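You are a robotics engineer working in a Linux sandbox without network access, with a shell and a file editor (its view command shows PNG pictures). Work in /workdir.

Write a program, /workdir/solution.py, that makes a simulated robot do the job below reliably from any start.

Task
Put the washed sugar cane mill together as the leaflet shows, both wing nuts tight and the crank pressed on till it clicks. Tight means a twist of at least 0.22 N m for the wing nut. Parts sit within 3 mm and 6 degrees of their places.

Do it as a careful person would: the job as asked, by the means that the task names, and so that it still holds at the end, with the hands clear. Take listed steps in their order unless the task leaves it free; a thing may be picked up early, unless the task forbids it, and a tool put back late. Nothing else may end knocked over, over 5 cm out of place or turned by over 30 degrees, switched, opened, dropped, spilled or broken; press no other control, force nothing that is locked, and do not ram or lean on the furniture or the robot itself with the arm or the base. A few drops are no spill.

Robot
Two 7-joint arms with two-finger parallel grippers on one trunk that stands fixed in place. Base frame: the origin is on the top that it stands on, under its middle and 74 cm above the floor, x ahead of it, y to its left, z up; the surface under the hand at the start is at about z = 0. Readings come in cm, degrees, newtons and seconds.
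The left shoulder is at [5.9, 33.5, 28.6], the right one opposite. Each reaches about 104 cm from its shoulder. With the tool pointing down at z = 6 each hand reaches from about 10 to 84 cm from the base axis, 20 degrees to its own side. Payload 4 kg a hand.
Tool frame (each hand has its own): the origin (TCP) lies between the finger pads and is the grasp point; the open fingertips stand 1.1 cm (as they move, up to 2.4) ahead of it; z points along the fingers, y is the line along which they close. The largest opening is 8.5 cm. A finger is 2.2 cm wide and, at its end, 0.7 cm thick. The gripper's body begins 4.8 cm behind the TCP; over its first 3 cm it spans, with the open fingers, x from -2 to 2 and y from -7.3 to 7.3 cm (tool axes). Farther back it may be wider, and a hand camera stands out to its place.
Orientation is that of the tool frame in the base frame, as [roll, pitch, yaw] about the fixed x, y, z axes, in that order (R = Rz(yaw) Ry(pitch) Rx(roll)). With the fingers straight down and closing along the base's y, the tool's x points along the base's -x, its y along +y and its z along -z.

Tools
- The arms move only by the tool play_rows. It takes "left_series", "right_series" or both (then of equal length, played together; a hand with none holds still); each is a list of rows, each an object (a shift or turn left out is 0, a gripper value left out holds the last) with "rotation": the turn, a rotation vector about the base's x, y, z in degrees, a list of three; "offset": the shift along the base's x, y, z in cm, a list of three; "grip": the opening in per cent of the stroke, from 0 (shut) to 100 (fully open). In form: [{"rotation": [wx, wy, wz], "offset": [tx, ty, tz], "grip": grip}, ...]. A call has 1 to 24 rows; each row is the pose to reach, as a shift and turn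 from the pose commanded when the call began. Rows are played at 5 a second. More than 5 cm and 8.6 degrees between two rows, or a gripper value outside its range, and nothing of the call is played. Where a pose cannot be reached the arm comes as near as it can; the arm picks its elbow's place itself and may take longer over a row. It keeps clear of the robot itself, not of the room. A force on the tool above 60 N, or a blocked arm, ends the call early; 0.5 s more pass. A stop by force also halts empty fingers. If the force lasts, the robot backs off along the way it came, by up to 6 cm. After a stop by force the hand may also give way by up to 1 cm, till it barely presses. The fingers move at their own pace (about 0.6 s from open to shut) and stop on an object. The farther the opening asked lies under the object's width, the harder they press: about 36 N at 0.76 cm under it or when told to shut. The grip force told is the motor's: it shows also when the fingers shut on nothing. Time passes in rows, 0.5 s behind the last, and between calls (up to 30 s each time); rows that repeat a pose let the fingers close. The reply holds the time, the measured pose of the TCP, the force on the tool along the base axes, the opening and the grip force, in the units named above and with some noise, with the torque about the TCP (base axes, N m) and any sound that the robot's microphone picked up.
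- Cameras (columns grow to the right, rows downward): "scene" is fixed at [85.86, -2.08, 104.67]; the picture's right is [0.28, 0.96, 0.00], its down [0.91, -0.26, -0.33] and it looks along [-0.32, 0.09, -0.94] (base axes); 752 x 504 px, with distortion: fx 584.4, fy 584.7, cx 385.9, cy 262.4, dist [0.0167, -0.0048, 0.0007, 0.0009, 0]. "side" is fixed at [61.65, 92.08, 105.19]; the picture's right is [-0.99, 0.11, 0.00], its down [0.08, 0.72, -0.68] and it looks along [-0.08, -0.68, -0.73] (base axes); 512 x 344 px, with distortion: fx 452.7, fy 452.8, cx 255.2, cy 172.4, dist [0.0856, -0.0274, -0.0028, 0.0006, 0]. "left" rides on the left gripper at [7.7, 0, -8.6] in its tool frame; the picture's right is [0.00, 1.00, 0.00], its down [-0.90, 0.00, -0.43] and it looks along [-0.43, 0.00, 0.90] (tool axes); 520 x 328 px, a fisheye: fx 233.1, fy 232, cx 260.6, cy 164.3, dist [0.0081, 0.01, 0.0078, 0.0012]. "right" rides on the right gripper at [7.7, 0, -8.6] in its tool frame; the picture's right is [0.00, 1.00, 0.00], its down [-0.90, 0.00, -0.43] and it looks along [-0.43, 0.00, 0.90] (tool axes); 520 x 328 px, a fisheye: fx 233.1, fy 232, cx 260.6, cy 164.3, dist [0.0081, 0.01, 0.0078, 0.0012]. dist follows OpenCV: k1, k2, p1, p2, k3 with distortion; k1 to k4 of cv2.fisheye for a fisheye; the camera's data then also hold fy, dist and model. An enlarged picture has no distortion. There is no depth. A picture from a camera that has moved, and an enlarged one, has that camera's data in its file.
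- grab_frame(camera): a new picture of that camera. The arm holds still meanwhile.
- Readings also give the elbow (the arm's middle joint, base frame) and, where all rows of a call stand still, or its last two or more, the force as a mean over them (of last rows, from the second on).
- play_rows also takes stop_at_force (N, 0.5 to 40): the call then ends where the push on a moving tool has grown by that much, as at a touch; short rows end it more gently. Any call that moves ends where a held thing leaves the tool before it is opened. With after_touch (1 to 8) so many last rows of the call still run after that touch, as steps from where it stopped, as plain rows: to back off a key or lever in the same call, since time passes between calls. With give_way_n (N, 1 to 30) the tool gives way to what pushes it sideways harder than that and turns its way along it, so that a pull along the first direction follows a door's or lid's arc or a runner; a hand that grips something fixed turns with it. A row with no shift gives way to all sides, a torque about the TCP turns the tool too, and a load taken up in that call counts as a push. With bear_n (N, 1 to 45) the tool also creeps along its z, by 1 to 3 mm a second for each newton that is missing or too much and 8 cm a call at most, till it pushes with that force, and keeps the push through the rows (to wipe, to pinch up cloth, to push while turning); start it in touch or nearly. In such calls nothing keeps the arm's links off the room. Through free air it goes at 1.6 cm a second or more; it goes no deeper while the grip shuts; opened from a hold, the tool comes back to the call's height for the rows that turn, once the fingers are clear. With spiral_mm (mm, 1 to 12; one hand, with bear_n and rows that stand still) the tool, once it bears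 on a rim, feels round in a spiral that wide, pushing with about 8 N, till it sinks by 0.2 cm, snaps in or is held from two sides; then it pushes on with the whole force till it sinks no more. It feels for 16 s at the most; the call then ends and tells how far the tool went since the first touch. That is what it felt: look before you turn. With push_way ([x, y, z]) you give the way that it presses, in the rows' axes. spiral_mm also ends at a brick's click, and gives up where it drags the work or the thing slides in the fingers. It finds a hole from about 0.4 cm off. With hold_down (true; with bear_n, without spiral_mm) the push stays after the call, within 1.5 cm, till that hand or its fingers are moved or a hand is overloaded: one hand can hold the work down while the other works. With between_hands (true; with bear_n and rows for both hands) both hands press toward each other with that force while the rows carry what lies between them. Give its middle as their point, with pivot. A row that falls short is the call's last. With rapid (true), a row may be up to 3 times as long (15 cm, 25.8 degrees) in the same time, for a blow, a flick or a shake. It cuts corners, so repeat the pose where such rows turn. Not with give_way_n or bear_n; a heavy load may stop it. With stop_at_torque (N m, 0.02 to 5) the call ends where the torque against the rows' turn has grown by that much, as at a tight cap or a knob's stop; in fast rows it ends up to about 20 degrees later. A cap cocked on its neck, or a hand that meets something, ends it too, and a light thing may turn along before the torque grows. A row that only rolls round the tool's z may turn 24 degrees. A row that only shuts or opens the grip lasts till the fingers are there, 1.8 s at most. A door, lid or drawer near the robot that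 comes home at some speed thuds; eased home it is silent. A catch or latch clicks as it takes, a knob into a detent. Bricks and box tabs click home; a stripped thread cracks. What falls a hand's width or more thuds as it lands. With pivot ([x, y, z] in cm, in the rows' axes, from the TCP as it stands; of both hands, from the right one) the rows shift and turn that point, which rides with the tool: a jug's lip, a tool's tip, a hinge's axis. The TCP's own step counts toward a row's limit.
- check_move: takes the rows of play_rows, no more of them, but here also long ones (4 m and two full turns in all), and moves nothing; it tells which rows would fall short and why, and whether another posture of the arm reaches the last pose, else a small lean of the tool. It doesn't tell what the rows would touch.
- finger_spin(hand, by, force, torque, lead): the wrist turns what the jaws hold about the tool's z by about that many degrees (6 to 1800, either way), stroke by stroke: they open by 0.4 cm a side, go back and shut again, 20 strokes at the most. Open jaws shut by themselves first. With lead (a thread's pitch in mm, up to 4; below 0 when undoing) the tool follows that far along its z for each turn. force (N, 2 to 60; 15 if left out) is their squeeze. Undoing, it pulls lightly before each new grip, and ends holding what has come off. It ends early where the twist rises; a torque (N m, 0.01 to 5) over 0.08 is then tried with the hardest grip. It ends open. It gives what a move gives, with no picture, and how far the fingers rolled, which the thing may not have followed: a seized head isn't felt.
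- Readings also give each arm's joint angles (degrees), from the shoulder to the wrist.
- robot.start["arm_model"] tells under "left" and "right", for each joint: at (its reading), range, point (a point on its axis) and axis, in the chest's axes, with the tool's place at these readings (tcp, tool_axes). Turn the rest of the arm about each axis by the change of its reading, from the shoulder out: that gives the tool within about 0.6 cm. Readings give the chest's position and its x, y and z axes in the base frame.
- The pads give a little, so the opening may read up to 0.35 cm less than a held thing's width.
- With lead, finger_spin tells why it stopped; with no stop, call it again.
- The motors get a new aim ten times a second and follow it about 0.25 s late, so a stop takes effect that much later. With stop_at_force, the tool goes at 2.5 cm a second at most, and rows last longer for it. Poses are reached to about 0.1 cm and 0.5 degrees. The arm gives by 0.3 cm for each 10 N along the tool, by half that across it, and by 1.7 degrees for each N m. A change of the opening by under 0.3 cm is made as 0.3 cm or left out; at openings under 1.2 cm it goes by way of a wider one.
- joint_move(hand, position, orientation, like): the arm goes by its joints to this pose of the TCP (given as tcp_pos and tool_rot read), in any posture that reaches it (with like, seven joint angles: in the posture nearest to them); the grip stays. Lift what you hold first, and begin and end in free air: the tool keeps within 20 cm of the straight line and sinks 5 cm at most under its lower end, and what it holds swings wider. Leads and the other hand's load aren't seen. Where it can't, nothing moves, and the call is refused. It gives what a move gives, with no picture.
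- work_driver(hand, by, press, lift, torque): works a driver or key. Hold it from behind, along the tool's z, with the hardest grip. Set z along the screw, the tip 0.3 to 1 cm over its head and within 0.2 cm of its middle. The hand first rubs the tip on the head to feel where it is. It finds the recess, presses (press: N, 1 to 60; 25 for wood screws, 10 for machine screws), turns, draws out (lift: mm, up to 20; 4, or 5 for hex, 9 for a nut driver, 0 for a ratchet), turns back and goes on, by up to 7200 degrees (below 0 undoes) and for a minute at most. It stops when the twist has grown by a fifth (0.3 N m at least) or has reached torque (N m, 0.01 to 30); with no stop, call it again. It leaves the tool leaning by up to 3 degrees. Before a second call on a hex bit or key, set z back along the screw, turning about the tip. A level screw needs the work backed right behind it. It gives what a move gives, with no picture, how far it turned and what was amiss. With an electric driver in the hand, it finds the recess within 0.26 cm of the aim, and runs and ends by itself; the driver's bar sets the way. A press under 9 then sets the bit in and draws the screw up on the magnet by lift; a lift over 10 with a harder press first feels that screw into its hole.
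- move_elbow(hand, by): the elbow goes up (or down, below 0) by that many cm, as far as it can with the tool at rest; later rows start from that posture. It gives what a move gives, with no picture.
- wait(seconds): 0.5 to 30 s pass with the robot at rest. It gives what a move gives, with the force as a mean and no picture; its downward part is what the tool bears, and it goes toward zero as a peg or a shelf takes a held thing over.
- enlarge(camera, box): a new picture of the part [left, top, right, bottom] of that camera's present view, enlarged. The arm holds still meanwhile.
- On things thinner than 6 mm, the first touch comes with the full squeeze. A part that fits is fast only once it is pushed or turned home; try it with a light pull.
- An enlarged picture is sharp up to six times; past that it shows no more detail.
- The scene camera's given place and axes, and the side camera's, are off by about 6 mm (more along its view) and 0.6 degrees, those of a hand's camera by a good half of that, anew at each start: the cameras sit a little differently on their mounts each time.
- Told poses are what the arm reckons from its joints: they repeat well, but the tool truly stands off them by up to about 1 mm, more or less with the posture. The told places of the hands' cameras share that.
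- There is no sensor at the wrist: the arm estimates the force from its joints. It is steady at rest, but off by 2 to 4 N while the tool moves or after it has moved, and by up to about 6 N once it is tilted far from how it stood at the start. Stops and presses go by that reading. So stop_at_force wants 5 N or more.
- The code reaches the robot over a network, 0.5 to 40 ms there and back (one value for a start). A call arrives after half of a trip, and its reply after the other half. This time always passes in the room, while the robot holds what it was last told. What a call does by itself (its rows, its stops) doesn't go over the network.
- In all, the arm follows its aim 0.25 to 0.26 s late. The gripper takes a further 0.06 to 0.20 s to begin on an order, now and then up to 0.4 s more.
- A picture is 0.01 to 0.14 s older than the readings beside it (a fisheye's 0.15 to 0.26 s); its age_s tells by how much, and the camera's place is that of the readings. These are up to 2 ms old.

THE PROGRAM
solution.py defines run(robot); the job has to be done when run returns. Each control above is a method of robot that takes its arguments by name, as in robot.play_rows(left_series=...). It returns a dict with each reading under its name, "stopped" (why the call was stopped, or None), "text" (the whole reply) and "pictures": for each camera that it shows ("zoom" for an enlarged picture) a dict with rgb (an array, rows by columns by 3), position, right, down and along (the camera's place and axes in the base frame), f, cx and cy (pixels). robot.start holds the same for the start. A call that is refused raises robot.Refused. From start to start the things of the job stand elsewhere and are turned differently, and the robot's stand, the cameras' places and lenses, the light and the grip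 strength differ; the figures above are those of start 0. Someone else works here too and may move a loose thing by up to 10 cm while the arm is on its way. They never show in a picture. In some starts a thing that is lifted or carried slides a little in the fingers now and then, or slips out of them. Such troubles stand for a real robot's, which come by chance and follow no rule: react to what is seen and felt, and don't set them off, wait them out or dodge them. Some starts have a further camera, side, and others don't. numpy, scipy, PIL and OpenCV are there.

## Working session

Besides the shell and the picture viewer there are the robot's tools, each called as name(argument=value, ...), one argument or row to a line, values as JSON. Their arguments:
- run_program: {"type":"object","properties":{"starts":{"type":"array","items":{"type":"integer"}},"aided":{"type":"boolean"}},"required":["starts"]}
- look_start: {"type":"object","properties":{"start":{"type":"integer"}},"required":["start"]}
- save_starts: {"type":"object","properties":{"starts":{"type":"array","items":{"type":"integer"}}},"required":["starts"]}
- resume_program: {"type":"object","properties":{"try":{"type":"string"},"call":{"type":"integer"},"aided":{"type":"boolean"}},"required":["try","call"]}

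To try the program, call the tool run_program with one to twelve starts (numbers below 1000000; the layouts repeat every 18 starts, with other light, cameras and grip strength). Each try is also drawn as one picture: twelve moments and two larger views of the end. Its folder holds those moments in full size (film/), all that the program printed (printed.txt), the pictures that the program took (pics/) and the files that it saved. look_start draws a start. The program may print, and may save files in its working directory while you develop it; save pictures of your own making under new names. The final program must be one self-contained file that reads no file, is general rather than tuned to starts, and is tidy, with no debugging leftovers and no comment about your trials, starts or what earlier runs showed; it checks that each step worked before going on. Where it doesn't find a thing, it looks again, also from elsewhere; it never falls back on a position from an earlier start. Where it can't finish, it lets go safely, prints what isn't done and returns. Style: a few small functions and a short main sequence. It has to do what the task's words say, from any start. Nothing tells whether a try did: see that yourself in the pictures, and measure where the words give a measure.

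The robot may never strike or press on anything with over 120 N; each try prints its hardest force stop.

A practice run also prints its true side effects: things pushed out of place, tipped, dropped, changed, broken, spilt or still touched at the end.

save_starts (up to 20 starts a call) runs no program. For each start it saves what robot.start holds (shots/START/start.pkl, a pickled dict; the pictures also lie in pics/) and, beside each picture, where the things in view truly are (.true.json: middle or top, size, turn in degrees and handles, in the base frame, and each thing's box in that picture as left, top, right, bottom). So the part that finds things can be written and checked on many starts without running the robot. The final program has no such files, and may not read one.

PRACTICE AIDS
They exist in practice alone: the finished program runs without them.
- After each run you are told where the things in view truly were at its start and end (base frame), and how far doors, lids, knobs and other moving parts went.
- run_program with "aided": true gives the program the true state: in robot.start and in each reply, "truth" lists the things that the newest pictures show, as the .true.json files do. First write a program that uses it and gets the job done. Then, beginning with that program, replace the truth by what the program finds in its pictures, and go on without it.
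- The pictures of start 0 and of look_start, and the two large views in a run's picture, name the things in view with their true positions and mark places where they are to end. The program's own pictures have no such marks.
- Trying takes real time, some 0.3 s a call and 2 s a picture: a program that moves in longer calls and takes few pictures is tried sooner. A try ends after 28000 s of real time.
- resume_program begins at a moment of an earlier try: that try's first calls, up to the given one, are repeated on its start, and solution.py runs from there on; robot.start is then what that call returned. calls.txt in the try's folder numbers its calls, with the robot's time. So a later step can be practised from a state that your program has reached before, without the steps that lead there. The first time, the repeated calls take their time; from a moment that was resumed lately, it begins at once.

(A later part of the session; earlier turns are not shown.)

run_program(
  starts=[196,197,199,200,201,203,204,207,212,230],
)

```text
start 196: the program ran to its end; ended at 1194 s after 767 calls; force stops 0; side effects: none; picture: runs/066_start196/film.png
truly, at the start (base frame, cm): blue mill frame middle [51.9, 2.8, 7.6], turned 109.0 degrees; juice pan middle [58.8, -33.5, 1.9], turned -130.0 degrees; sieve plate middle [59.8, -17.5, 2.9], turned 95.0 degrees; grooved lower roller middle [47.2, 37.4, 2.8], turned 170.0 degrees; fluted drive roller middle [39.9, 39.6, 2.8], turned 172.0 degrees; brass bearing block middle [56.8, -20.3, 2.4], turned 26.0 degrees; brass bearing block middle [51.3, -13.2, 2.4], turned -11.0 degrees; blue top plate middle [44.9, -18.7, 2.0], turned 95.0 degrees; wing nut middle [54.3, 44.2, 1.5], turned -157.0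 degrees; wing nut middle [54.2, 49.0, 1.6], turned 125.0 degrees; mill crank middle [58.4, 33.0, 2.1], turned 174.0 degrees; cane mill leaflet middle [19.9, 2.1, 13.3], turned 80.0 degrees; long dark parts board middle [50.8, 38.0, 0.8], turned 84.0 degrees; wide dark parts board middle [52.8, -23.6, 0.9], turned 95.0 degrees
truly, at the end (base frame, cm): blue mill frame middle [51.9, 2.8, 7.6], turned 109.0 degrees; juice pan middle [52.2, 2.8, 2.5], turned 109.0 degrees; sieve plate middle [55.5, 3.9, 3.9], turned 110.0 degrees; grooved lower roller middle [48.4, 1.4, 6.4], turned 19.0 degrees; fluted drive roller middle [48.0, 2.8, 10.6], turned 19.0 degrees; brass bearing block middle [46.7, 6.4, 8.5], turned 109.0 degrees; brass bearing block middle [50.1, -3.4, 8.5], turned 109.0 degrees; blue top plate middle [48.3, 1.5, 12.6], turned 110.0 degrees; wing nut middle [48.3, -4.0, 14.9], turned 106.0 degrees; wing nut middle [48.5, 7.1, 14.9], turned -85.0 degrees; mill crank middle [44.9, 12.7, 6.8], turned 19.0 degrees
The mill is put together: both wing nuts are tight and the crank has clicked on.

start 197: the program ran to its end; ended at 1396 s after 814 calls; force stops 0; side effects: none; picture: runs/066_start197/film.png
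truly, at the start (base frame, cm): blue mill frame middle [49.1, -1.3, 7.6], turned 126.0 degrees; juice pan middle [77.4, -31.1, 1.8], turned 146.0 degrees; sieve plate middle [67.2, -13.4, 2.9], turned 135.0 degrees; grooved lower roller middle [26.0, 15.6, 2.8], turned -127.0 degrees; fluted drive roller middle [20.4, 10.4, 2.8], turned -126.0 degrees; brass bearing block middle [68.7, -27.4, 2.4], turned -155.0 degrees; brass bearing block middle [52.0, -13.2, 0.9], turned 175.0 degrees; blue top plate middle [55.2, -25.7, 1.6], turned -103.0 degrees; wing nut middle [24.9, 25.4, 1.6], turned 86.0 degrees; wing nut middle [30.5, 31.5, 1.6], turned 7.0 degrees; mill crank middle [35.4, 23.1, 2.1], turned -126.0 degrees; cane mill leaflet middle [27.7, -27.9, 13.3], turned 144.0 degrees; wide dark parts board middle [65.8, -22.6, 0.9], turned 135.0 degrees; long dark parts board middle [27.3, 19.0, 0.8], turned 144.0 degrees
truly, at the end (base frame, cm): blue mill frame middle [49.1, -1.3, 7.6], turned 126.0 degrees; juice pan middle [49.3, -1.1, 2.5], turned 126.0 degrees; sieve plate middle [52.2, 1.0, 3.9], turned -54.0 degrees; grooved lower roller middle [46.0, -3.5, 6.4], turned 35.0 degrees; fluted drive roller middle [45.3, -2.4, 10.6], turned 36.0 degrees; brass bearing block middle [43.0, 0.7, 8.5], turned -54.0 degrees; brass bearing block middle [49.1, -7.7, 8.5], turned 126.0 degrees; blue top plate middle [46.0, -3.5, 12.6], turned -54.0 degrees; wing nut middle [44.5, 1.8, 14.9], turned -175.0 degrees; wing nut middle [47.5, -8.8, 14.9], turned -40.0 degrees; mill crank middle [39.5, 6.2, 6.8], turned 35.0 degrees
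The mill is put together: both wing nuts are tight and the crank has clicked on.

start 199: the program ran to its end; ended at 1160 s after 726 calls; force stops 0; side effects: none; picture: runs/066_start199/film.png
truly, at the start (base frame, cm): blue mill frame middle [50.2, -3.3, 7.6], turned 69.0 degrees; juice pan middle [53.4, -44.1, 1.9], turned 177.0 degrees; sieve plate middle [58.4, -28.8, 2.9], turned 92.0 degrees; grooved lower roller middle [49.2, 26.3, 2.8], turned 171.0 degrees; fluted drive roller middle [41.8, 28.4, 2.8], turned 172.0 degrees; brass bearing block middle [61.2, -37.2, 2.4], turned 15.0 degrees; brass bearing block middle [54.4, -16.6, 1.6], turned 83.0 degrees; blue top plate middle [43.4, -29.2, 2.0], turned 92.0 degrees; wing nut middle [57.4, 34.2, 1.9], turned 85.0 degrees; wing nut middle [63.8, 38.9, 0.7], turned -145.0 degrees; mill crank middle [60.4, 22.2, 2.1], turned 175.0 degrees; cane mill leaflet middle [20.6, 4.1, 13.3], turned 87.0 degrees; long dark parts board middle [52.8, 27.0, 0.8], turned 85.0 degrees; wide dark parts board middle [51.1, -34.5, 0.9], turned 92.0 degrees
truly, at the end (base frame, cm): blue mill frame middle [50.1, -3.3, 7.6], turned 70.0 degrees; juice pan middle [50.3, -3.4, 2.5], turned 70.0 degrees; sieve plate middle [53.6, -4.6, 3.9], turned 70.0 degrees; grooved lower roller middle [46.5, -2.1, 6.4], turned 160.0 degrees; fluted drive roller middle [47.0, -0.8, 10.6], turned -20.0 degrees; brass bearing block middle [48.4, 2.8, 8.5], turned 70.0 degrees; brass bearing block middle [44.8, -6.9, 8.5], turned 70.0 degrees; blue top plate middle [46.5, -2.0, 12.6], turned 69.0 degrees; wing nut middle [50.1, 2.2, 14.9], turned -67.0 degrees; wing nut middle [42.9, -6.2, 14.9], turned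 91.0 degrees; mill crank middle [51.0, 8.8, 6.8], turned -21.0 degrees
fit_part: the wing nut has left the fingers
The mill is put together: both wing nuts are tight and the crank has clicked on.

start 200: the program ran to its end; ended at 1357 s after 847 calls; force stops 0; side effects: none; picture: runs/066_start200/film.png
truly, at the start (base frame, cm): blue mill frame middle [46.6, -2.5, 7.6], turned 128.0 degrees; juice pan middle [73.1, -34.9, 1.8], turned -59.0 degrees; sieve plate middle [67.2, -13.4, 2.9], turned 135.0 degrees; grooved lower roller middle [24.7, 17.3, 2.8], turned -135.0 degrees; fluted drive roller middle [18.5, 12.9, 2.8], turned -134.0 degrees; brass bearing block middle [71.3, -21.6, 2.4], turned 9.0 degrees; brass bearing block middle [56.8, -9.1, 1.6], turned -159.0 degrees; blue top plate middle [59.2, -28.5, 2.0], turned 91.0 degrees; wing nut middle [25.7, 29.9, 1.6], turned -60.0 degrees; wing nut middle [23.7, 37.7, 0.8], turned 111.0 degrees; mill crank middle [35.1, 23.3, 2.1], turned -134.0 degrees; cane mill leaflet middle [23.2, -23.1, 13.3], turned 129.0 degrees; long dark parts board middle [26.4, 20.5, 0.8], turned 136.0 degrees
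truly, at the end (base frame, cm): blue mill frame middle [46.6, -2.6, 7.6], turned 128.0 degrees; juice pan middle [46.8, -2.4, 2.5], turned 128.0 degrees; sieve plate middle [49.6, -0.3, 3.9], turned 128.0 degrees; grooved lower roller middle [43.8, -4.9, 6.4], turned 38.0 degrees; fluted drive roller middle [42.9, -3.9, 10.6], turned 38.0 degrees; brass bearing block middle [40.5, -0.8, 8.5], turned -52.0 degrees; brass bearing block middle [47.0, -9.0, 8.5], turned 128.0 degrees; blue top plate middle [43.7, -4.9, 12.6], turned -52.0 degrees; wing nut middle [41.9, 0.4, 14.9], turned -84.0 degrees; wing nut middle [45.4, -10.1, 14.9], turned -103.0 degrees; mill crank middle [36.8, 4.5, 6.8], turned 38.0 degrees
The mill is put together: both wing nuts are tight and the crank has clicked on.

start 201: the program ran to its end; ended at 1190 s after 725 calls; force stops 0; side effects: none; picture: runs/066_start201/film.png
truly, at the start (base frame, cm): blue mill frame middle [46.4, -4.6, 7.6], turned 164.0 degrees; juice pan middle [78.6, -33.8, 1.6], turned -177.0 degrees; sieve plate middle [67.8, -12.4, 2.9], turned 135.0 degrees; grooved lower roller middle [23.2, 15.4, 2.8], turned -124.0 degrees; fluted drive roller middle [18.2, 9.6, 2.8], turned -122.0 degrees; brass bearing block middle [71.7, -17.7, 2.4], turned 87.0 degrees; brass bearing block middle [64.5, -14.1, 2.4], turned 83.0 degrees; blue top plate middle [54.7, -26.0, 1.6], turned -148.0 degrees; wing nut middle [23.4, 27.1, 1.6], turned -125.0 degrees; wing nut middle [23.3, 32.2, 1.9], turned 149.0 degrees; mill crank middle [31.9, 23.7, 2.1], turned -121.0 degrees; cane mill leaflet middle [29.9, -30.0, 13.3], turned 131.0 degrees; long dark parts board middle [24.2, 18.9, 0.8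], turned 149.0 degrees; wide dark parts board middle [66.4, -21.6, 0.9], turned 135.0 degrees
truly, at the end (base frame, cm): blue mill frame middle [46.4, -4.6, 7.6], turned 164.0 degrees; juice pan middle [46.5, -4.4, 2.5], turned 165.0 degrees; sieve plate middle [47.4, -1.0, 3.9], turned 164.0 degrees; grooved lower roller middle [45.5, -8.3, 6.4], turned 74.0 degrees; fluted drive roller middle [44.1, -7.9, 10.6], turned 74.0 degrees; brass bearing block middle [50.4, -9.7, 8.5], turned 164.0 degrees; brass bearing block middle [40.4, -6.9, 8.5], turned 164.0 degrees; blue top plate middle [45.4, -8.2, 12.6], turned 164.0 degrees; wing nut middle [49.9, -11.5, 14.9], turned -78.0 degrees; wing nut middle [40.9, -5.0, 14.9], turned -9.0 degrees; mill crank middle [34.1, -5.3, 6.8], turned -105.0 degrees; cane mill leaflet middle [29.9, -30.0, 13.3], turned 131.0 degrees
The mill is put together: both wing nuts are tight and the crank has clicked on.

start 203: the program ran to its end; ended at 2349 s after 1189 calls; force stops 0; side effects: none; picture: runs/066_start203/film.png
truly, at the start (base frame, cm): blue mill frame middle [49.2, 6.8, 7.6], turned 99.0 degrees; juice pan middle [50.5, -30.3, 1.9], turned 90.0 degrees; sieve plate middle [58.0, -17.0, 2.9], turned 90.0 degrees; grooved lower roller middle [50.3, 33.4, 2.8], turned -178.0 degrees; fluted drive roller middle [42.7, 34.4, 2.8], turned -177.0 degrees; brass bearing block middle [51.3, -39.9, 1.6], turned 97.0 degrees; brass bearing block middle [53.8, -7.3, 1.6], turned -30.0 degrees; blue top plate middle [46.5, -16.3, 2.0], turned 179.0 degrees; wing nut middle [58.5, 38.0, 1.6], turned -99.0 degrees; wing nut middle [55.2, 50.2, 0.8], turned -94.0 degrees; mill crank middle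 [62.0, 30.7, 2.1], turned -177.0 degrees; cane mill leaflet middle [19.5, -1.0, 13.3], turned 79.0 degrees; long dark parts board middle [53.7, 34.5, 0.8], turned 93.0 degrees; wide dark parts board middle [50.5, -22.5, 0.9], turned 90.0 degrees
truly, at the end (base frame, cm): blue mill frame middle [49.2, 6.7, 7.6], turned 100.0 degrees; juice pan middle [49.3, 6.8, 2.5], turned 99.0 degrees; sieve plate middle [52.8, 7.2, 3.9], turned 99.0 degrees; grooved lower roller middle [45.5, 6.1, 6.4], turned -170.0 degrees; fluted drive roller middle [45.3, 7.4, 10.6], turned 10.0 degrees; brass bearing block middle [46.4, 0.9, 8.5], turned -80.0 degrees; brass bearing block middle [44.6, 11.2, 8.5], turned -80.0 degrees; blue top plate middle [45.4, 6.1, 12.6], turned -81.0 degrees; wing nut middle [44.5, 0.6, 14.9], turned -83.0 degrees; wing nut middle [46.5, 11.5, 14.9], turned 103.0 degrees; mill crank middle [43.9, 17.6, 6.8], turned 9.0 degrees
fit_part: the juice pan has left the fingers
fit_part: the bearing block has left the fingers
fit_part: the bearing block has left the fingers
fit_part: the bearing block has moved
fit_part: the bearing block has moved
fit_part: the bearing block has moved
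fit_part: the bearing block has moved
fit_part: the bearing block has moved
fit_part: the bearing block has moved
fit_part: the bearing block has moved
fit_part: the bearing block has moved
fit_part: the bearing block has moved
fit_part: the bearing block has moved
fit_part: the bearing block has moved
fit_part: the bearing block has moved
fit_part: the wing nut has left the fingers
fit_part: the wing nut has left the fingers
fit_part: the wing nut has left the fingers
The mill is put together: both wing nuts are tight and the crank has clicked on.

start 204: the program ran to its end; ended at 1202 s after 737 calls; force stops 0; side effects: none; picture: runs/066_start204/film.png
truly, at the start (base frame, cm): blue mill frame middle [45.8, -4.3, 7.6], turned 127.0 degrees; juice pan middle [74.7, -26.6, 1.9], turned -41.0 degrees; sieve plate middle [67.2, -13.4, 2.9], turned 135.0 degrees; grooved lower roller middle [23.2, 13.5, 2.8], turned -140.0 degrees; fluted drive roller middle [16.6, 9.7, 2.8], turned -139.0 degrees; brass bearing block middle [73.5, -15.8, 2.4], turned -170.0 degrees; brass bearing block middle [62.6, -17.2, 2.4], turned 19.0 degrees; blue top plate middle [56.8, -27.5, 1.6], turned 49.0 degrees; wing nut middle [23.3, 24.8, 1.9], turned 131.0 degrees; wing nut middle [22.1, 37.0, 0.8], turned -22.0 degrees; mill crank middle [34.1, 18.6, 2.1], turned -139.0 degrees; cane mill leaflet middle [21.0, -21.6, 13.3], turned 128.0 degrees; long dark parts board middle [25.2, 16.5, 0.8], turned 131.0 degrees; wide dark parts board middle [65.8, -22.6, 0.9], turned 135.0 degrees
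truly, at the end (base frame, cm): blue mill frame middle [45.8, -4.3, 7.6], turned 127.0 degrees; juice pan middle [45.9, -4.2, 2.5], turned 127.0 degrees; sieve plate middle [48.7, -2.0, 3.9], turned 127.0 degrees; grooved lower roller middle [42.8, -6.6, 6.4], turned -143.0 degrees; fluted drive roller middle [42.0, -5.5, 10.6], turned 37.0 degrees; brass bearing block middle [39.7, -2.4, 8.5], turned 127.0 degrees; brass bearing block middle [45.9, -10.7, 8.5], turned 127.0 degrees; blue top plate middle [42.7, -6.5, 12.6], turned -54.0 degrees; wing nut middle [41.2, -1.2, 14.9], turned -6.0 degrees; wing nut middle [44.3, -11.9, 14.9], turned 172.0 degrees; mill crank middle [36.1, 3.0, 6.8], turned 36.0 degrees
The mill is put together: both wing nuts are tight and the crank has clicked on.

start 207: the program ran to its end; ended at 1273 s after 760 calls; force stops 0; side effects: none; picture: runs/066_start207/film.png
truly, at the start (base frame, cm): blue mill frame middle [45.4, -4.1, 7.6], turned 140.0 degrees; juice pan middle [73.1, -33.7, 1.9], turned 169.0 degrees; sieve plate middle [69.0, -14.1, 2.9], turned 135.0 degrees; grooved lower roller middle [26.2, 15.8, 2.8], turned -121.0 degrees; fluted drive roller middle [21.4, 9.8, 2.8], turned -120.0 degrees; brass bearing block middle [66.6, -21.5, 2.4], turned 135.0 degrees; brass bearing block middle [53.9, -12.3, 1.6], turned -48.0 degrees; blue top plate middle [54.7, -26.1, 2.0], turned -41.0 degrees; wing nut middle [24.2, 26.9, 1.6], turned -99.0 degrees; wing nut middle [28.1, 30.9, 1.6], turned 122.0 degrees; mill crank middle [34.4, 24.5, 2.1], turned -118.0 degrees; cane mill leaflet middle [23.6, -24.8, 13.3], turned 134.0 degrees; long dark parts board middle [26.9, 19.4, 0.8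], turned 152.0 degrees; wide dark parts board middle [67.7, -23.3, 0.9], turned 135.0 degrees
truly, at the end (base frame, cm): blue mill frame middle [45.4, -4.2, 7.6], turned 139.0 degrees; juice pan middle [45.6, -4.0, 2.5], turned 140.0 degrees; sieve plate middle [47.9, -1.3, 3.9], turned 140.0 degrees; grooved lower roller middle [42.9, -7.0, 6.4], turned -124.0 degrees; fluted drive roller middle [42.0, -6.1, 10.6], turned 49.0 degrees; brass bearing block middle [39.0, -3.6, 8.5], turned 140.0 degrees; brass bearing block middle [46.9, -10.4, 8.5], turned -40.0 degrees; blue top plate middle [43.0, -7.1, 12.6], turned -40.0 degrees; wing nut middle [45.7, -11.8, 14.9], turned 171.0 degrees; wing nut middle [40.3, -2.2, 14.9], turned 178.0 degrees; mill crank middle [34.3, 0.8, 6.8], turned 49.0 degrees
The mill is put together: both wing nuts are tight and the crank has clicked on.

start 212: the program ran to its end; ended at 1148 s after 715 calls; force stops 0; side effects: none; picture: runs/066_start212/film.png
truly, at the start (base frame, cm): blue mill frame middle [45.5, 0.8, 7.6], turned 112.0 degrees; juice pan middle [41.6, -40.6, 1.8], turned -47.0 degrees; sieve plate middle [53.5, -22.0, 2.9], turned 86.0 degrees; grooved lower roller middle [45.2, 29.9, 2.8], turned -180.0 degrees; fluted drive roller middle [37.6, 30.9, 2.8], turned -179.0 degrees; brass bearing block middle [55.3, -34.0, 2.4], turned -171.0 degrees; brass bearing block middle [50.9, -17.1, 2.4], turned -155.0 degrees; blue top plate middle [35.0, -25.8, 1.6], turned -4.0 degrees; wing nut middle [52.2, 38.8, 1.9], turned 93.0 degrees; wing nut middle [53.8, 43.5, 0.8], turned 27.0 degrees; mill crank middle [56.9, 27.4, 2.1], turned -177.0 degrees; long dark parts board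 middle [48.6, 31.1, 0.8], turned 93.0 degrees; cane mill leaflet middle [16.5, 5.6, 13.3], turned 88.0 degrees; wide dark parts board middle [45.6, -27.0, 0.9], turned 86.0 degrees
truly, at the end (base frame, cm): blue mill frame middle [45.5, 0.8, 7.6], turned 112.0 degrees; juice pan middle [45.7, 0.9, 2.5], turned 112.0 degrees; sieve plate middle [49.0, 2.2, 3.9], turned 112.0 degrees; grooved lower roller middle [42.0, -0.7, 6.4], turned 22.0 degrees; fluted drive roller middle [41.6, 0.6, 10.6], turned 22.0 degrees; brass bearing block middle [43.9, -5.4, 8.5], turned -68.0 degrees; brass bearing block middle [40.1, 4.2, 8.5], turned -68.0 degrees; blue top plate middle [42.0, -0.7, 12.6], turned 112.0 degrees; wing nut middle [42.2, -6.2, 14.9], turned -89.0 degrees; wing nut middle [41.8, 4.9, 14.9], turned -80.0 degrees; mill crank middle [38.1, 10.4, 6.8], turned 21.0 degrees
The mill is put together: both wing nuts are tight and the crank has clicked on.

start 230: the program ran to its end; ended at 1321 s after 809 calls; force stops 0; side effects: none; picture: runs/066_start230/film.png
truly, at the start (base frame, cm): blue mill frame middle [45.5, 0.8, 7.6], turned 112.0 degrees; juice pan middle [41.7, -40.6, 1.8], turned -47.0 degrees; sieve plate middle [53.5, -22.0, 2.9], turned 86.0 degrees; grooved lower roller middle [45.2, 29.9, 2.8], turned -180.0 degrees; fluted drive roller middle [37.6, 31.0, 2.8], turned -179.0 degrees; brass bearing block middle [55.3, -34.0, 2.4], turned -171.0 degrees; brass bearing block middle [50.9, -17.1, 2.4], turned -155.0 degrees; blue top plate middle [35.0, -25.8, 1.6], turned -3.0 degrees; wing nut middle [52.2, 38.8, 1.9], turned 93.0 degrees; wing nut middle [53.8, 43.5, 0.8], turned 27.0 degrees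; mill crank middle [56.9, 27.4, 2.1], turned -177.0 degrees; wide dark parts board middle [45.6, -26.9, 0.9], turned 86.0 degrees; long dark parts board middle [48.6, 31.1, 0.8], turned 93.0 degrees; cane mill leaflet middle [16.5, 5.6, 13.3], turned 88.0 degrees
truly, at the end (base frame, cm): blue mill frame middle [45.5, 0.8, 7.6], turned 112.0 degrees; juice pan middle [45.7, 0.9, 2.5], turned 112.0 degrees; sieve plate middle [48.9, 2.2, 3.9], turned 112.0 degrees; grooved lower roller middle [42.0, -0.7, 6.4], turned 10.0 degrees; fluted drive roller middle [41.6, 0.6, 10.6], turned 22.0 degrees; brass bearing block middle [43.9, -5.5, 8.5], turned 112.0 degrees; brass bearing block middle [40.1, 4.2, 8.5], turned -68.0 degrees; blue top plate middle [42.0, -0.6, 12.6], turned 112.0 degrees; wing nut middle [42.2, -6.1, 14.9], turned -103.0 degrees; wing nut middle [41.8, 4.9, 14.9], turned 91.0 degrees; mill crank middle [38.0, 10.4, 6.8], turned 21.0 degrees
fit_part: the juice pan has left the fingers
fit_part: the bearing block has left the fingers
The mill is put together: both wing nuts are tight and the crank has clicked on.
```

```bash
cd /workdir && cmp solution.py old/solution_066.py && echo same && wc -l solution.py && python3 -m py_compile solution.py && ls runs | grep 066 && cat /tmp/chk.py | head -60 && ls runs/066_start230
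```

```text
same
2000 solution.py
066_start196
066_start197
066_start199
066_start200
066_start201
066_start203
066_start204
066_start207
066_start212
066_start230
import numpy as np
# frame(x,y,yaw); pan, sieve, lower, drive, block, block, plate, nut, nut  (x,y)
R={178:[(51.9,2.8,109),(52.2,2.9),(55.5,4.1),(48.4,1.6),(48.0,2.8),(46.7,6.5),(50.1,-3.3),(48.3,1.6),(48.5,7.1),(48.2,-4.0)],
179:[(49.1,-1.3,126),(49.3,-1.1),(52.2,0.9),(46.1,-3.6),(45.3,-2.5),(49.2,-7.8),(43.0,0.7),(46.1,-3.5),(44.5,1.8),(47.6,-8.8)],
180:[(46.1,-0.7,117),(46.3,-0.6),(49.4,1.0),(42.7,-2.4),(42.2,-1.2),(40.4,2.3),(45.1,-7.0),(42.7,-2.4),(43.4,-7.9),(42.1,3.1)],
181:[(50.1,-3.3,69),(50.3,-3.5),(53.5,-4.7),(46.5,-2.0),(47.0,-0.8),(44.7,-6.9),(48.4,2.9),(46.6,-2.0),(42.9,-6.2),(50.2,2.2)],
182:[(46.6,-2.6,129),(46.9,-2.4),(49.7,-0.2),(43.8,-5.0),(42.9,-3.9),(40.5,-0.8),(47.0,-9.0),(43.8,-4.9),(41.9,0.4),(45.4,-10.2)],
183:[(46.4,-4.6,164),(46.5,-4.4),(47.4,-1.0),(45.4,-8.2),(44.1,-7.9),(50.4,-9.6),(40.4,-6.8),(45.4,-8.2),(49.9,-11.5),(40.9,-5.0)],
184:[(52.2,-6.7,103),(52.5,-6.6),(55.9,-5.8),(48.6,-7.7),(48.3,-6.3),(47.5,-2.5),(49.7,-12.6),(48.6,-7.6),(49.3,-2.1),(47.9,-13.0)],
185:[(49.2,6.7,100),(49.4,6.7),(52.9,7.3),(45.5,6.1),(45.3,7.4),(46.3,1.0),(44.6,11.2),(45.5,6.2),(46.5,11.5),(44.5,0.6)],
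190:[(47.8,-3.9,126),(47.9,-3.8),(50.8,-1.7),(44.8,-6.2),(44.0,-5.1),(41.7,-1.9),(47.8,-10.4),(44.8,-6.2),(43.3,-0.8),(46.2,-11.5)],
191:[(44.8,-1.9,125),(45.1,-1.7),(47.9,0.3),(41.8,-4.1),(41.1,-2.9),(44.7,-8.3),(38.8,0.2),(41.8,-4.1),(43.2,-9.4),(40.4,1.3)]}
B=[(5.21,3.77),(-5.21,3.77)]; N=[(5.21,1.86),(-5.21,5.68)]
S=[[(0,-.25)],[(0,-3.75)],[(0,3.77)],[(1.33,3.77)],B,B,[(0,3.77)],N,N]
for s,(f,*P) in R.items():
    a=np.radians(f[2]); M=np.array([[np.cos(a),np.sin(a)],[-np.sin(a),np.cos(a)]])
    print(s,[round(10*min(np.linalg.norm(M@(np.array(p)-f[:2])-q) for q in Q),1) for p,Q in zip(P,S)])
calls.txt
film
film.png
pics
printed.txt
solution.py
```

View /workdir/runs/066_start230/film.png

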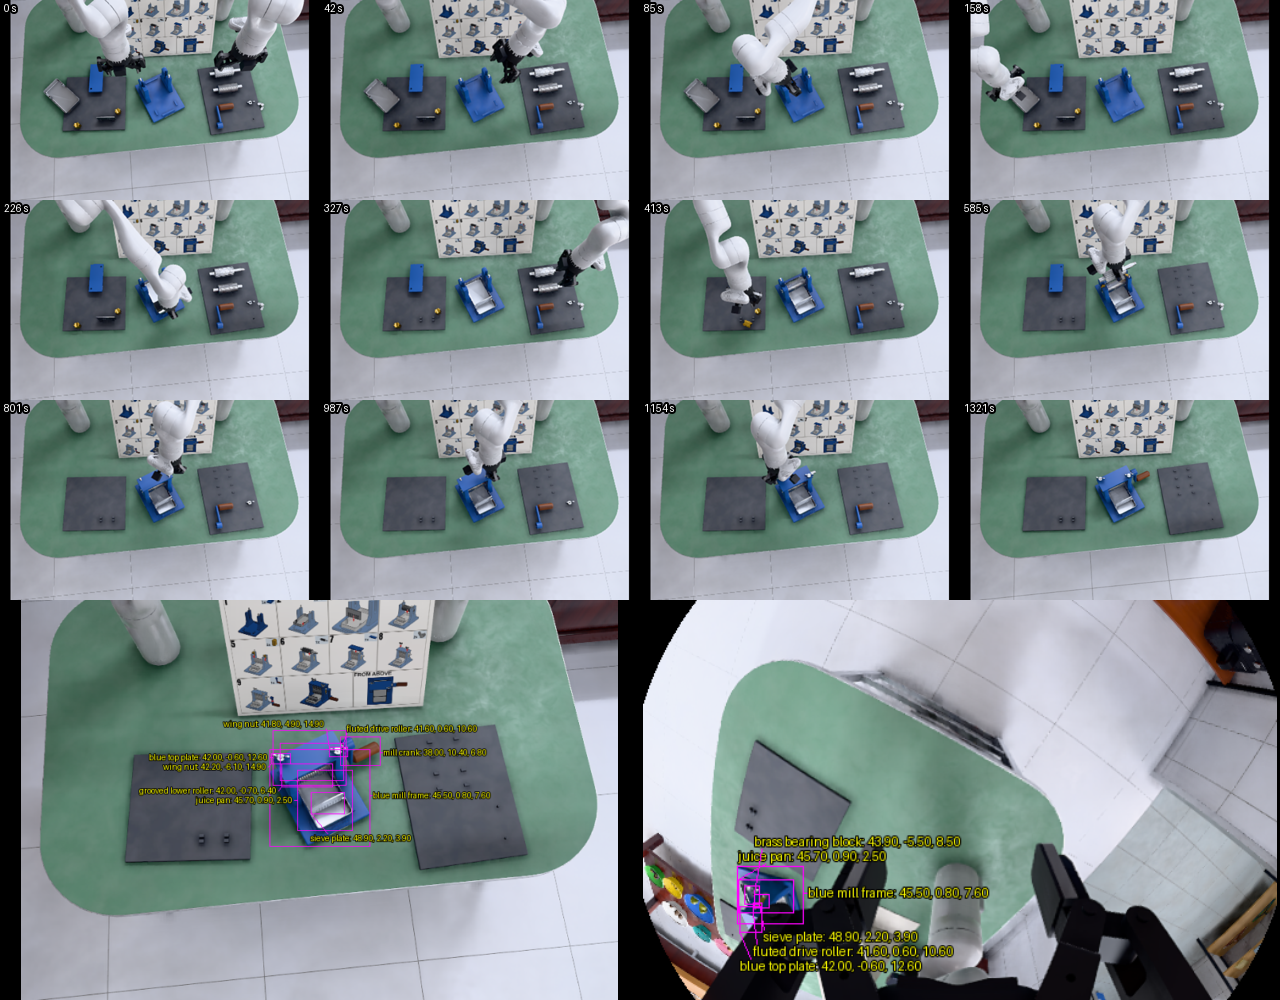

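View /workdir/runs/066_start207/film.png

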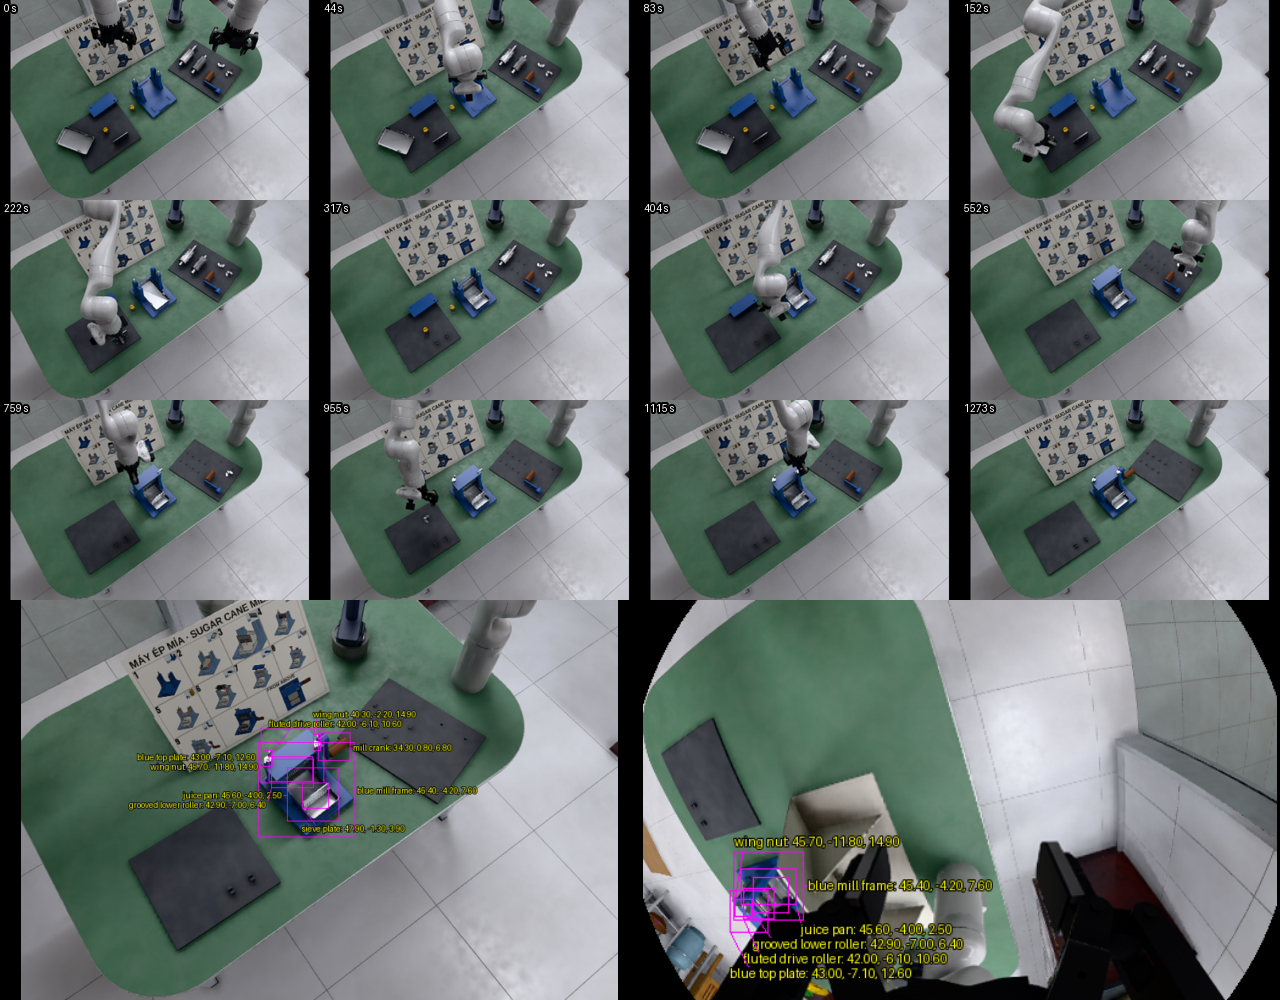

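View /workdir/runs/066_start203/film.png

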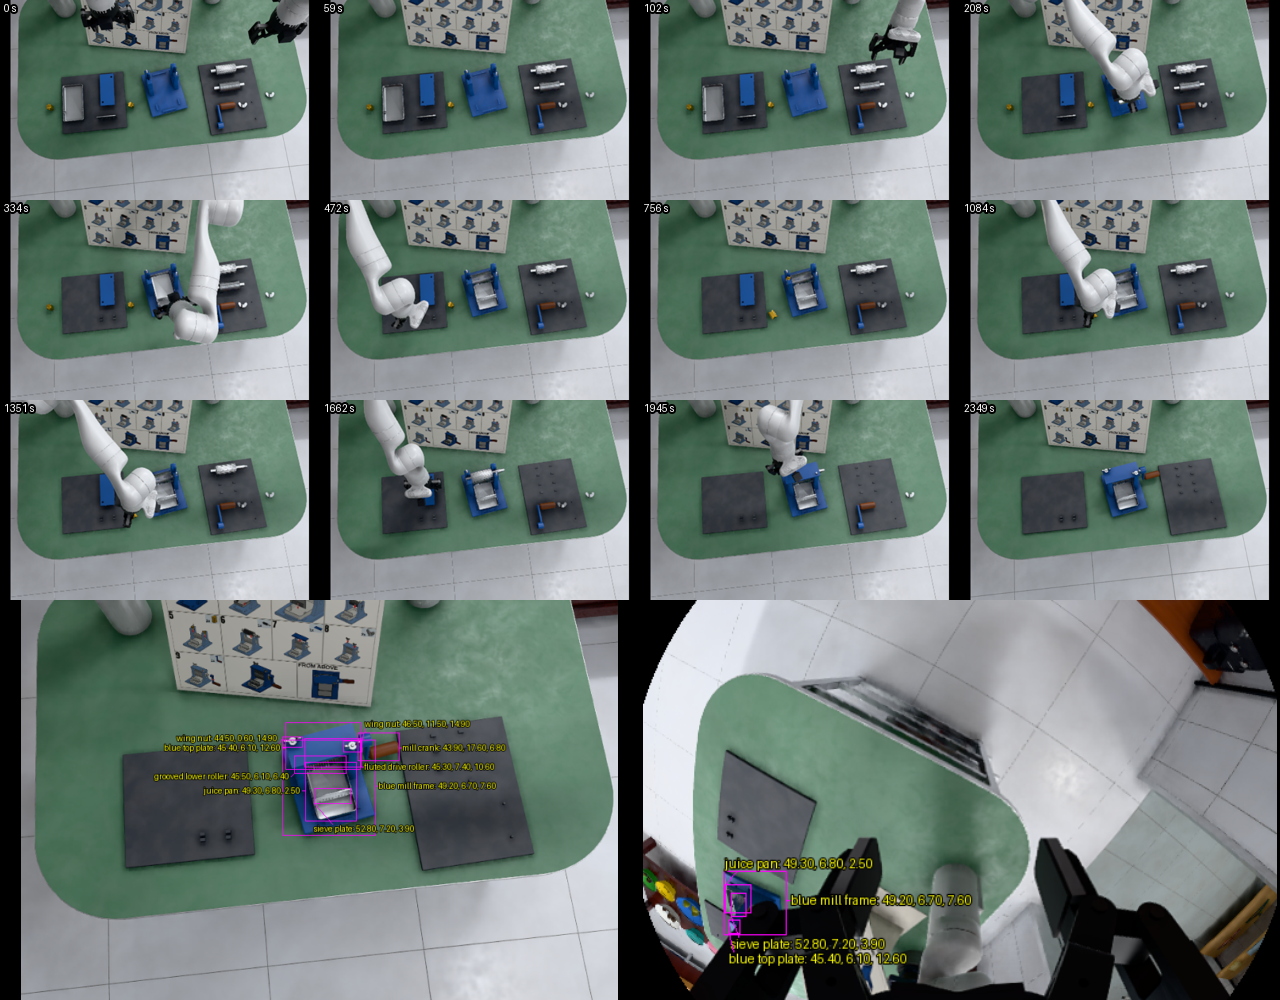

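```bash
cd /workdir && ls runs/066_start230/film && tail -40 runs/066_start230/printed.txt && echo ------- && tail -70 runs/066_start203/printed.txt
```

```text
00_0s.png
01_42s.png
02_85s.png
03_158s.png
04_226s.png
05_327s.png
06_413s.png
07_585s.png
08_801s.png
09_987s.png
10_1154s.png
11_1321s.png
fit_part: the juice pan has left the fingers
fit_part: the bearing block has left the fingers
The mill is put together: both wing nuts are tight and the crank has clicked on.
-------
fit_part: the juice pan has left the fingers
fit_part: the bearing block has left the fingers
fit_part: the bearing block has left the fingers
fit_part: the bearing block has moved
fit_part: the bearing block has moved
fit_part: the bearing block has moved
fit_part: the bearing block has moved
fit_part: the bearing block has moved
fit_part: the bearing block has moved
fit_part: the bearing block has moved
fit_part: the bearing block has moved
fit_part: the bearing block has moved
fit_part: the bearing block has moved
fit_part: the bearing block has moved
fit_part: the bearing block has moved
fit_part: the wing nut has left the fingers
fit_part: the wing nut has left the fingers
fit_part: the wing nut has left the fingers
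The mill is put together: both wing nuts are tight and the crank has clicked on.
```

```bash
cd /workdir && cat sheet.py; ls runs/066_start230/pics | grep png | wc -l; grep -n "grab_frame\|enlarge" runs/066_start230/calls.txt | awk -F'[ :]+' '{print}' | cut -c1-110 | sed -n 1,140p
```

```text
import glob,cv2,numpy as np,sys
run,a,b=sys.argv[1],int(sys.argv[2]),int(sys.argv[3]); S=int(sys.argv[4]) if len(sys.argv)>4 else 300; C=1800//S
fs=sorted((int(f.split('/')[-1].split('_')[0]),f) for f in glob.glob(f'runs/{run}/pics/*zoom.png'))
ims=[]
for n,f in fs:
    if a<=n<=b:
        im=cv2.resize(cv2.imread(f),(S,S),interpolation=cv2.INTER_AREA); cv2.putText(im,str(n),(5,20),0,0.7,(0,255,255),2); ims.append(im)
while len(ims)%C: ims.append(ims[0]*0)
cv2.imwrite('/tmp/a.png',np.vstack([np.hstack(ims[i:i+C]) for i in range(0,len(ims),C)])); print(len(ims))
111
5:5 18.3 s enlarge
6:6 18.3 s enlarge
7:7 18.4 s enlarge
8:8 18.4 s enlarge
9:9 18.5 s enlarge
10:10 18.5 s enlarge
11:11 18.5 s enlarge
12:12 18.6 s enlarge
13:13 18.6 s enlarge
17:17 27.6 s enlarge
26:26 39.7 s enlarge
31:31 44.4 s enlarge
36:36 50.1 s enlarge
42:42 55.8 s enlarge
50:50 76.0 s enlarge
56:56 81.9 s enlarge
62:62 89.5 s enlarge
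68:68 95.9 s enlarge
73:73 108.4 s enlarge
81:81 119.2 s enlarge
86:86 153.4 s enlarge
91:91 159.3 s enlarge
97:97 176.9 s enlarge
102:102 183.1 s enlarge
109:109 191.7 s enlarge
114:114 198.3 s enlarge
119:119 204.4 s enlarge
125:125 215.9 s enlarge
128:128 218.8 s enlarge
132:132 226.7 s enlarge
138:138 232.8 s enlarge
143:143 239.5 s enlarge
149:149 245.8 s enlarge
154:154 258.4 s enlarge
159:159 264.5 s enlarge
164:164 270.5 s enlarge
167:167 274.6 s enlarge
179:179 294.4 s enlarge
184:184 299.0 s enlarge
189:189 312.8 s enlarge
194:194 318.4 s enlarge
199:199 331.3 s enlarge
204:204 337.7 s enlarge
210:210 349.0 s enlarge
213:213 351.8 s enlarge
219:219 360.4 s enlarge
227:227 373.6 s enlarge
234:234 382.7 s enlarge
239:239 388.9 s enlarge
246:246 396.9 s enlarge
252:252 418.8 s enlarge
273:273 451.2 s enlarge
278:278 457.4 s enlarge
285:285 478.1 s enlarge
290:290 484.8 s enlarge
296:296 492.4 s enlarge
299:299 495.5 s enlarge
305:305 502.0 s enlarge
310:310 507.1 s enlarge
316:316 515.3 s enlarge
321:321 521.4 s enlarge
327:327 530.1 s enlarge
330:330 533.2 s enlarge
336:336 539.6 s enlarge
343:343 550.6 s enlarge
348:348 556.0 s enlarge
354:354 569.8 s enlarge
359:359 576.3 s enlarge
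365:365 585.0 s enlarge
368:368 587.7 s enlarge
374:374 594.5 s enlarge
381:381 606.1 s enlarge
386:386 611.7 s enlarge
391:391 617.9 s enlarge
398:398 629.2 s enlarge
401:401 631.8 s enlarge
407:407 638.4 s enlarge
415:415 651.1 s enlarge
420:420 671.7 s enlarge
436:436 694.7 s enlarge
441:441 700.4 s enlarge
449:449 728.8 s enlarge
465:465 749.9 s enlarge
471:471 758.9 s enlarge
484:484 777.5 s enlarge
490:490 786.8 s enlarge
495:495 793.0 s enlarge
501:501 803.0 s enlarge
504:504 805.3 s enlarge
510:510 811.1 s enlarge
515:515 815.1 s enlarge
617:617 1003.0 s enlarge
622:622 1011.7 s enlarge
631:631 1023.4 s enlarge
636:636 1029.5 s enlarge
642:642 1039.2 s enlarge
645:645 1041.6 s enlarge
651:651 1047.4 s enlarge
656:656 1051.3 s enlarge
757:757 1245.7 s enlarge
763:763 1256.2 s enlarge
770:770 1264.1 s enlarge
775:775 1269.7 s enlarge
780:780 1275.8 s enlarge
783:783 1278.9 s enlarge
792:792 1293.6 s enlarge
795:795 1295.9 s enlarge
```

```bash
cd /workdir && grep -n "has moved" solution.py && grep -n "^def " solution.py | wc -l && grep -n "^def " solution.py
```

```text
1541:        raise Trouble(f'the {thing.kind.name} has moved')
1944:    """Lets go of the mill, puts loose parts that the hands hold aside, and finds the frame if it has moved."""
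111
23:def unit(v):
28:def shift(x=0.0, y=0.0, z=0.0):
34:def turn(rotvec):
40:def nudge(six):
45:def axes(origin, y, z):
54:def flat(pose):
59:def inv(pose):
63:def apply(pose, points):
67:def rotvec_of(pose):
71:def gap(a, b):
77:def within(difference, length, angle):
82:def between(a, b, step, angle):
91:def tilt_of(a, b):
101:def box(xs, ys, zs, bevel=0.0):
110:def prism(outline, axis, span):
115:def lathe(profile, axis=2, centre=(0.0, 0.0), sides=24):
122:def rounded(half_x, half_y, radius):
129:def circle(centre, radius, axis):
213:def clearance(these, those, enough=3.0):
227:def lowest(shape, pose):
231:def grounded(shape, pose):
247:def frame_shape():
268:def pan_shape():
277:def sieve_shape():
283:def roller_shape(radius, *shaft):
287:def drive_shape():
294:def block_shape():
304:def plate_shape():
313:def nut_shape():
320:def crank_shape():
327:def board_shape(half_x, half_y, top, chocks, pegs=()):
334:def leaflet_shape():
354:def fingertip(width):
360:def fingers_shape(width):
378:def gripper(pose, width):
569:def fit(scene, spread, reaches, start=0.0):
603:def moved(shape, pose, six, pivot=None):
609:def refine(pictures, shape, pose, spread, screens, doubt, pivot=None):
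628:def at_rest(pictures, kind, pose, screens, doubt):
637:def leaning(pictures, kind, pose, screens, doubt):
704:def mosaic(tiles):
719:def table_outline(picture):
963:def around(points, margin):
967:def raised(pose, height):
971:def waypoints(arm, start, goal):
982:def shelter(bench, pose):
987:def route(bench, arm, goal, berth, inset):
1026:def find_way(bench, arm, goal):
1032:def travel(bench, arm, goal):
1043:def go(bench, arm, goal):
1049:def parking(arm):
1053:def park(bench, arm):
1060:def scene_picture(bench):
1070:def sighting(bench, pictures, kind, spots, cell, *but):
1100:def table_spots(bench, step, around=(45, 0), reach=75):
1107:def add_best(bench, picture, kind):
1114:def add_leaflet(bench, pictures):
1135:def viewpoint(bench, arm, target, distance, leans, roll, unlike=()):
1150:def view(bench, target, distance, pictures=(), unlike=()):
1163:def edge_on(kind, pose):
1169:def calibrate(bench, arm):
1201:def find_frame(bench):
1212:def survey(bench):
1260:def grips(point, closing, approach, width, bite, leans=(0,), final=False, cost=0, **more):
1289:def pinches(thing):
1306:def awkwardness(bench, arm, thing, pose, grip, least_room=0.1):
1326:def ways(bench, arm, thing, among, *poses):
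1334:def cheapest(carries):
1338:def best_carry(first, second, more=0.0):
1344:def tipping(start, end):
1350:def tippings(bench, arm, thing, pose, yaws=(0,), least_room=0.8):
1365:def free_spots(bench, thing, giver, taker, size=1):
1393:def handovers(bench, giver, thing, holds, fits):
1414:def plan(bench, thing, goals, fitters):
1464:def ribs_seen(pictures, pose):
1473:def inspect(bench, thing, spot):
1491:def guesses(bench, thing):
1513:def locate(bench, thing):
1522:def overreaches(bench, arm, tool):
1528:def grasp(bench, arm, thing, pose, grip, pictures=()):
1562:def lift(bench, arm):
1569:def take(bench, arm, thing, carry, pictures):
1578:def fit_held(bench, arm, picture, spread, doubt, angle=0):
1587:def see_gripped(bench, arm, picture):
1599:def see_held(bench, arm, picture):
1612:def bring(arm, pose):
1617:def let_go(bench, arm):
1626:def set_down(bench, arm, pose):
1634:def stand_up(bench, arm, nut, carry, pictures):
1643:def hand_over(bench, giver, pose, carry):
1663:def put_aside(bench, arm, elsewhere=False):
1700:def see_frame(bench, arm, picture):
1712:def come_over(bench, arm, place):
1721:def line_up(bench, arm, place):
1739:def ease_in(arm, goal, way, short):
1752:def seen_in(bench, thing, seats, picture):
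1761:def lower_in(bench, arm, seat):
1779:def hold_mill(bench, arm):
1799:def bear(arm, way, force):
1806:def press_on(bench, arm, seat):
1825:def twist(arm):
1830:def is_tight(arm):
1842:def tighten(bench, nut):
1872:def free_seats(bench, kind):
1879:def in_slot(offset):
1886:def find_on_mill(bench, thing):
1911:def fit_part(bench, thing):
1943:def set_in_order(bench):
1960:def attempt(bench, tries, step, *arguments):
1972:def withdraw(bench, arm):
1984:def run(robot):
```

```bash
cd /workdir && python3 sheet.py 066_start230 204 374 300
```

```text
30
```

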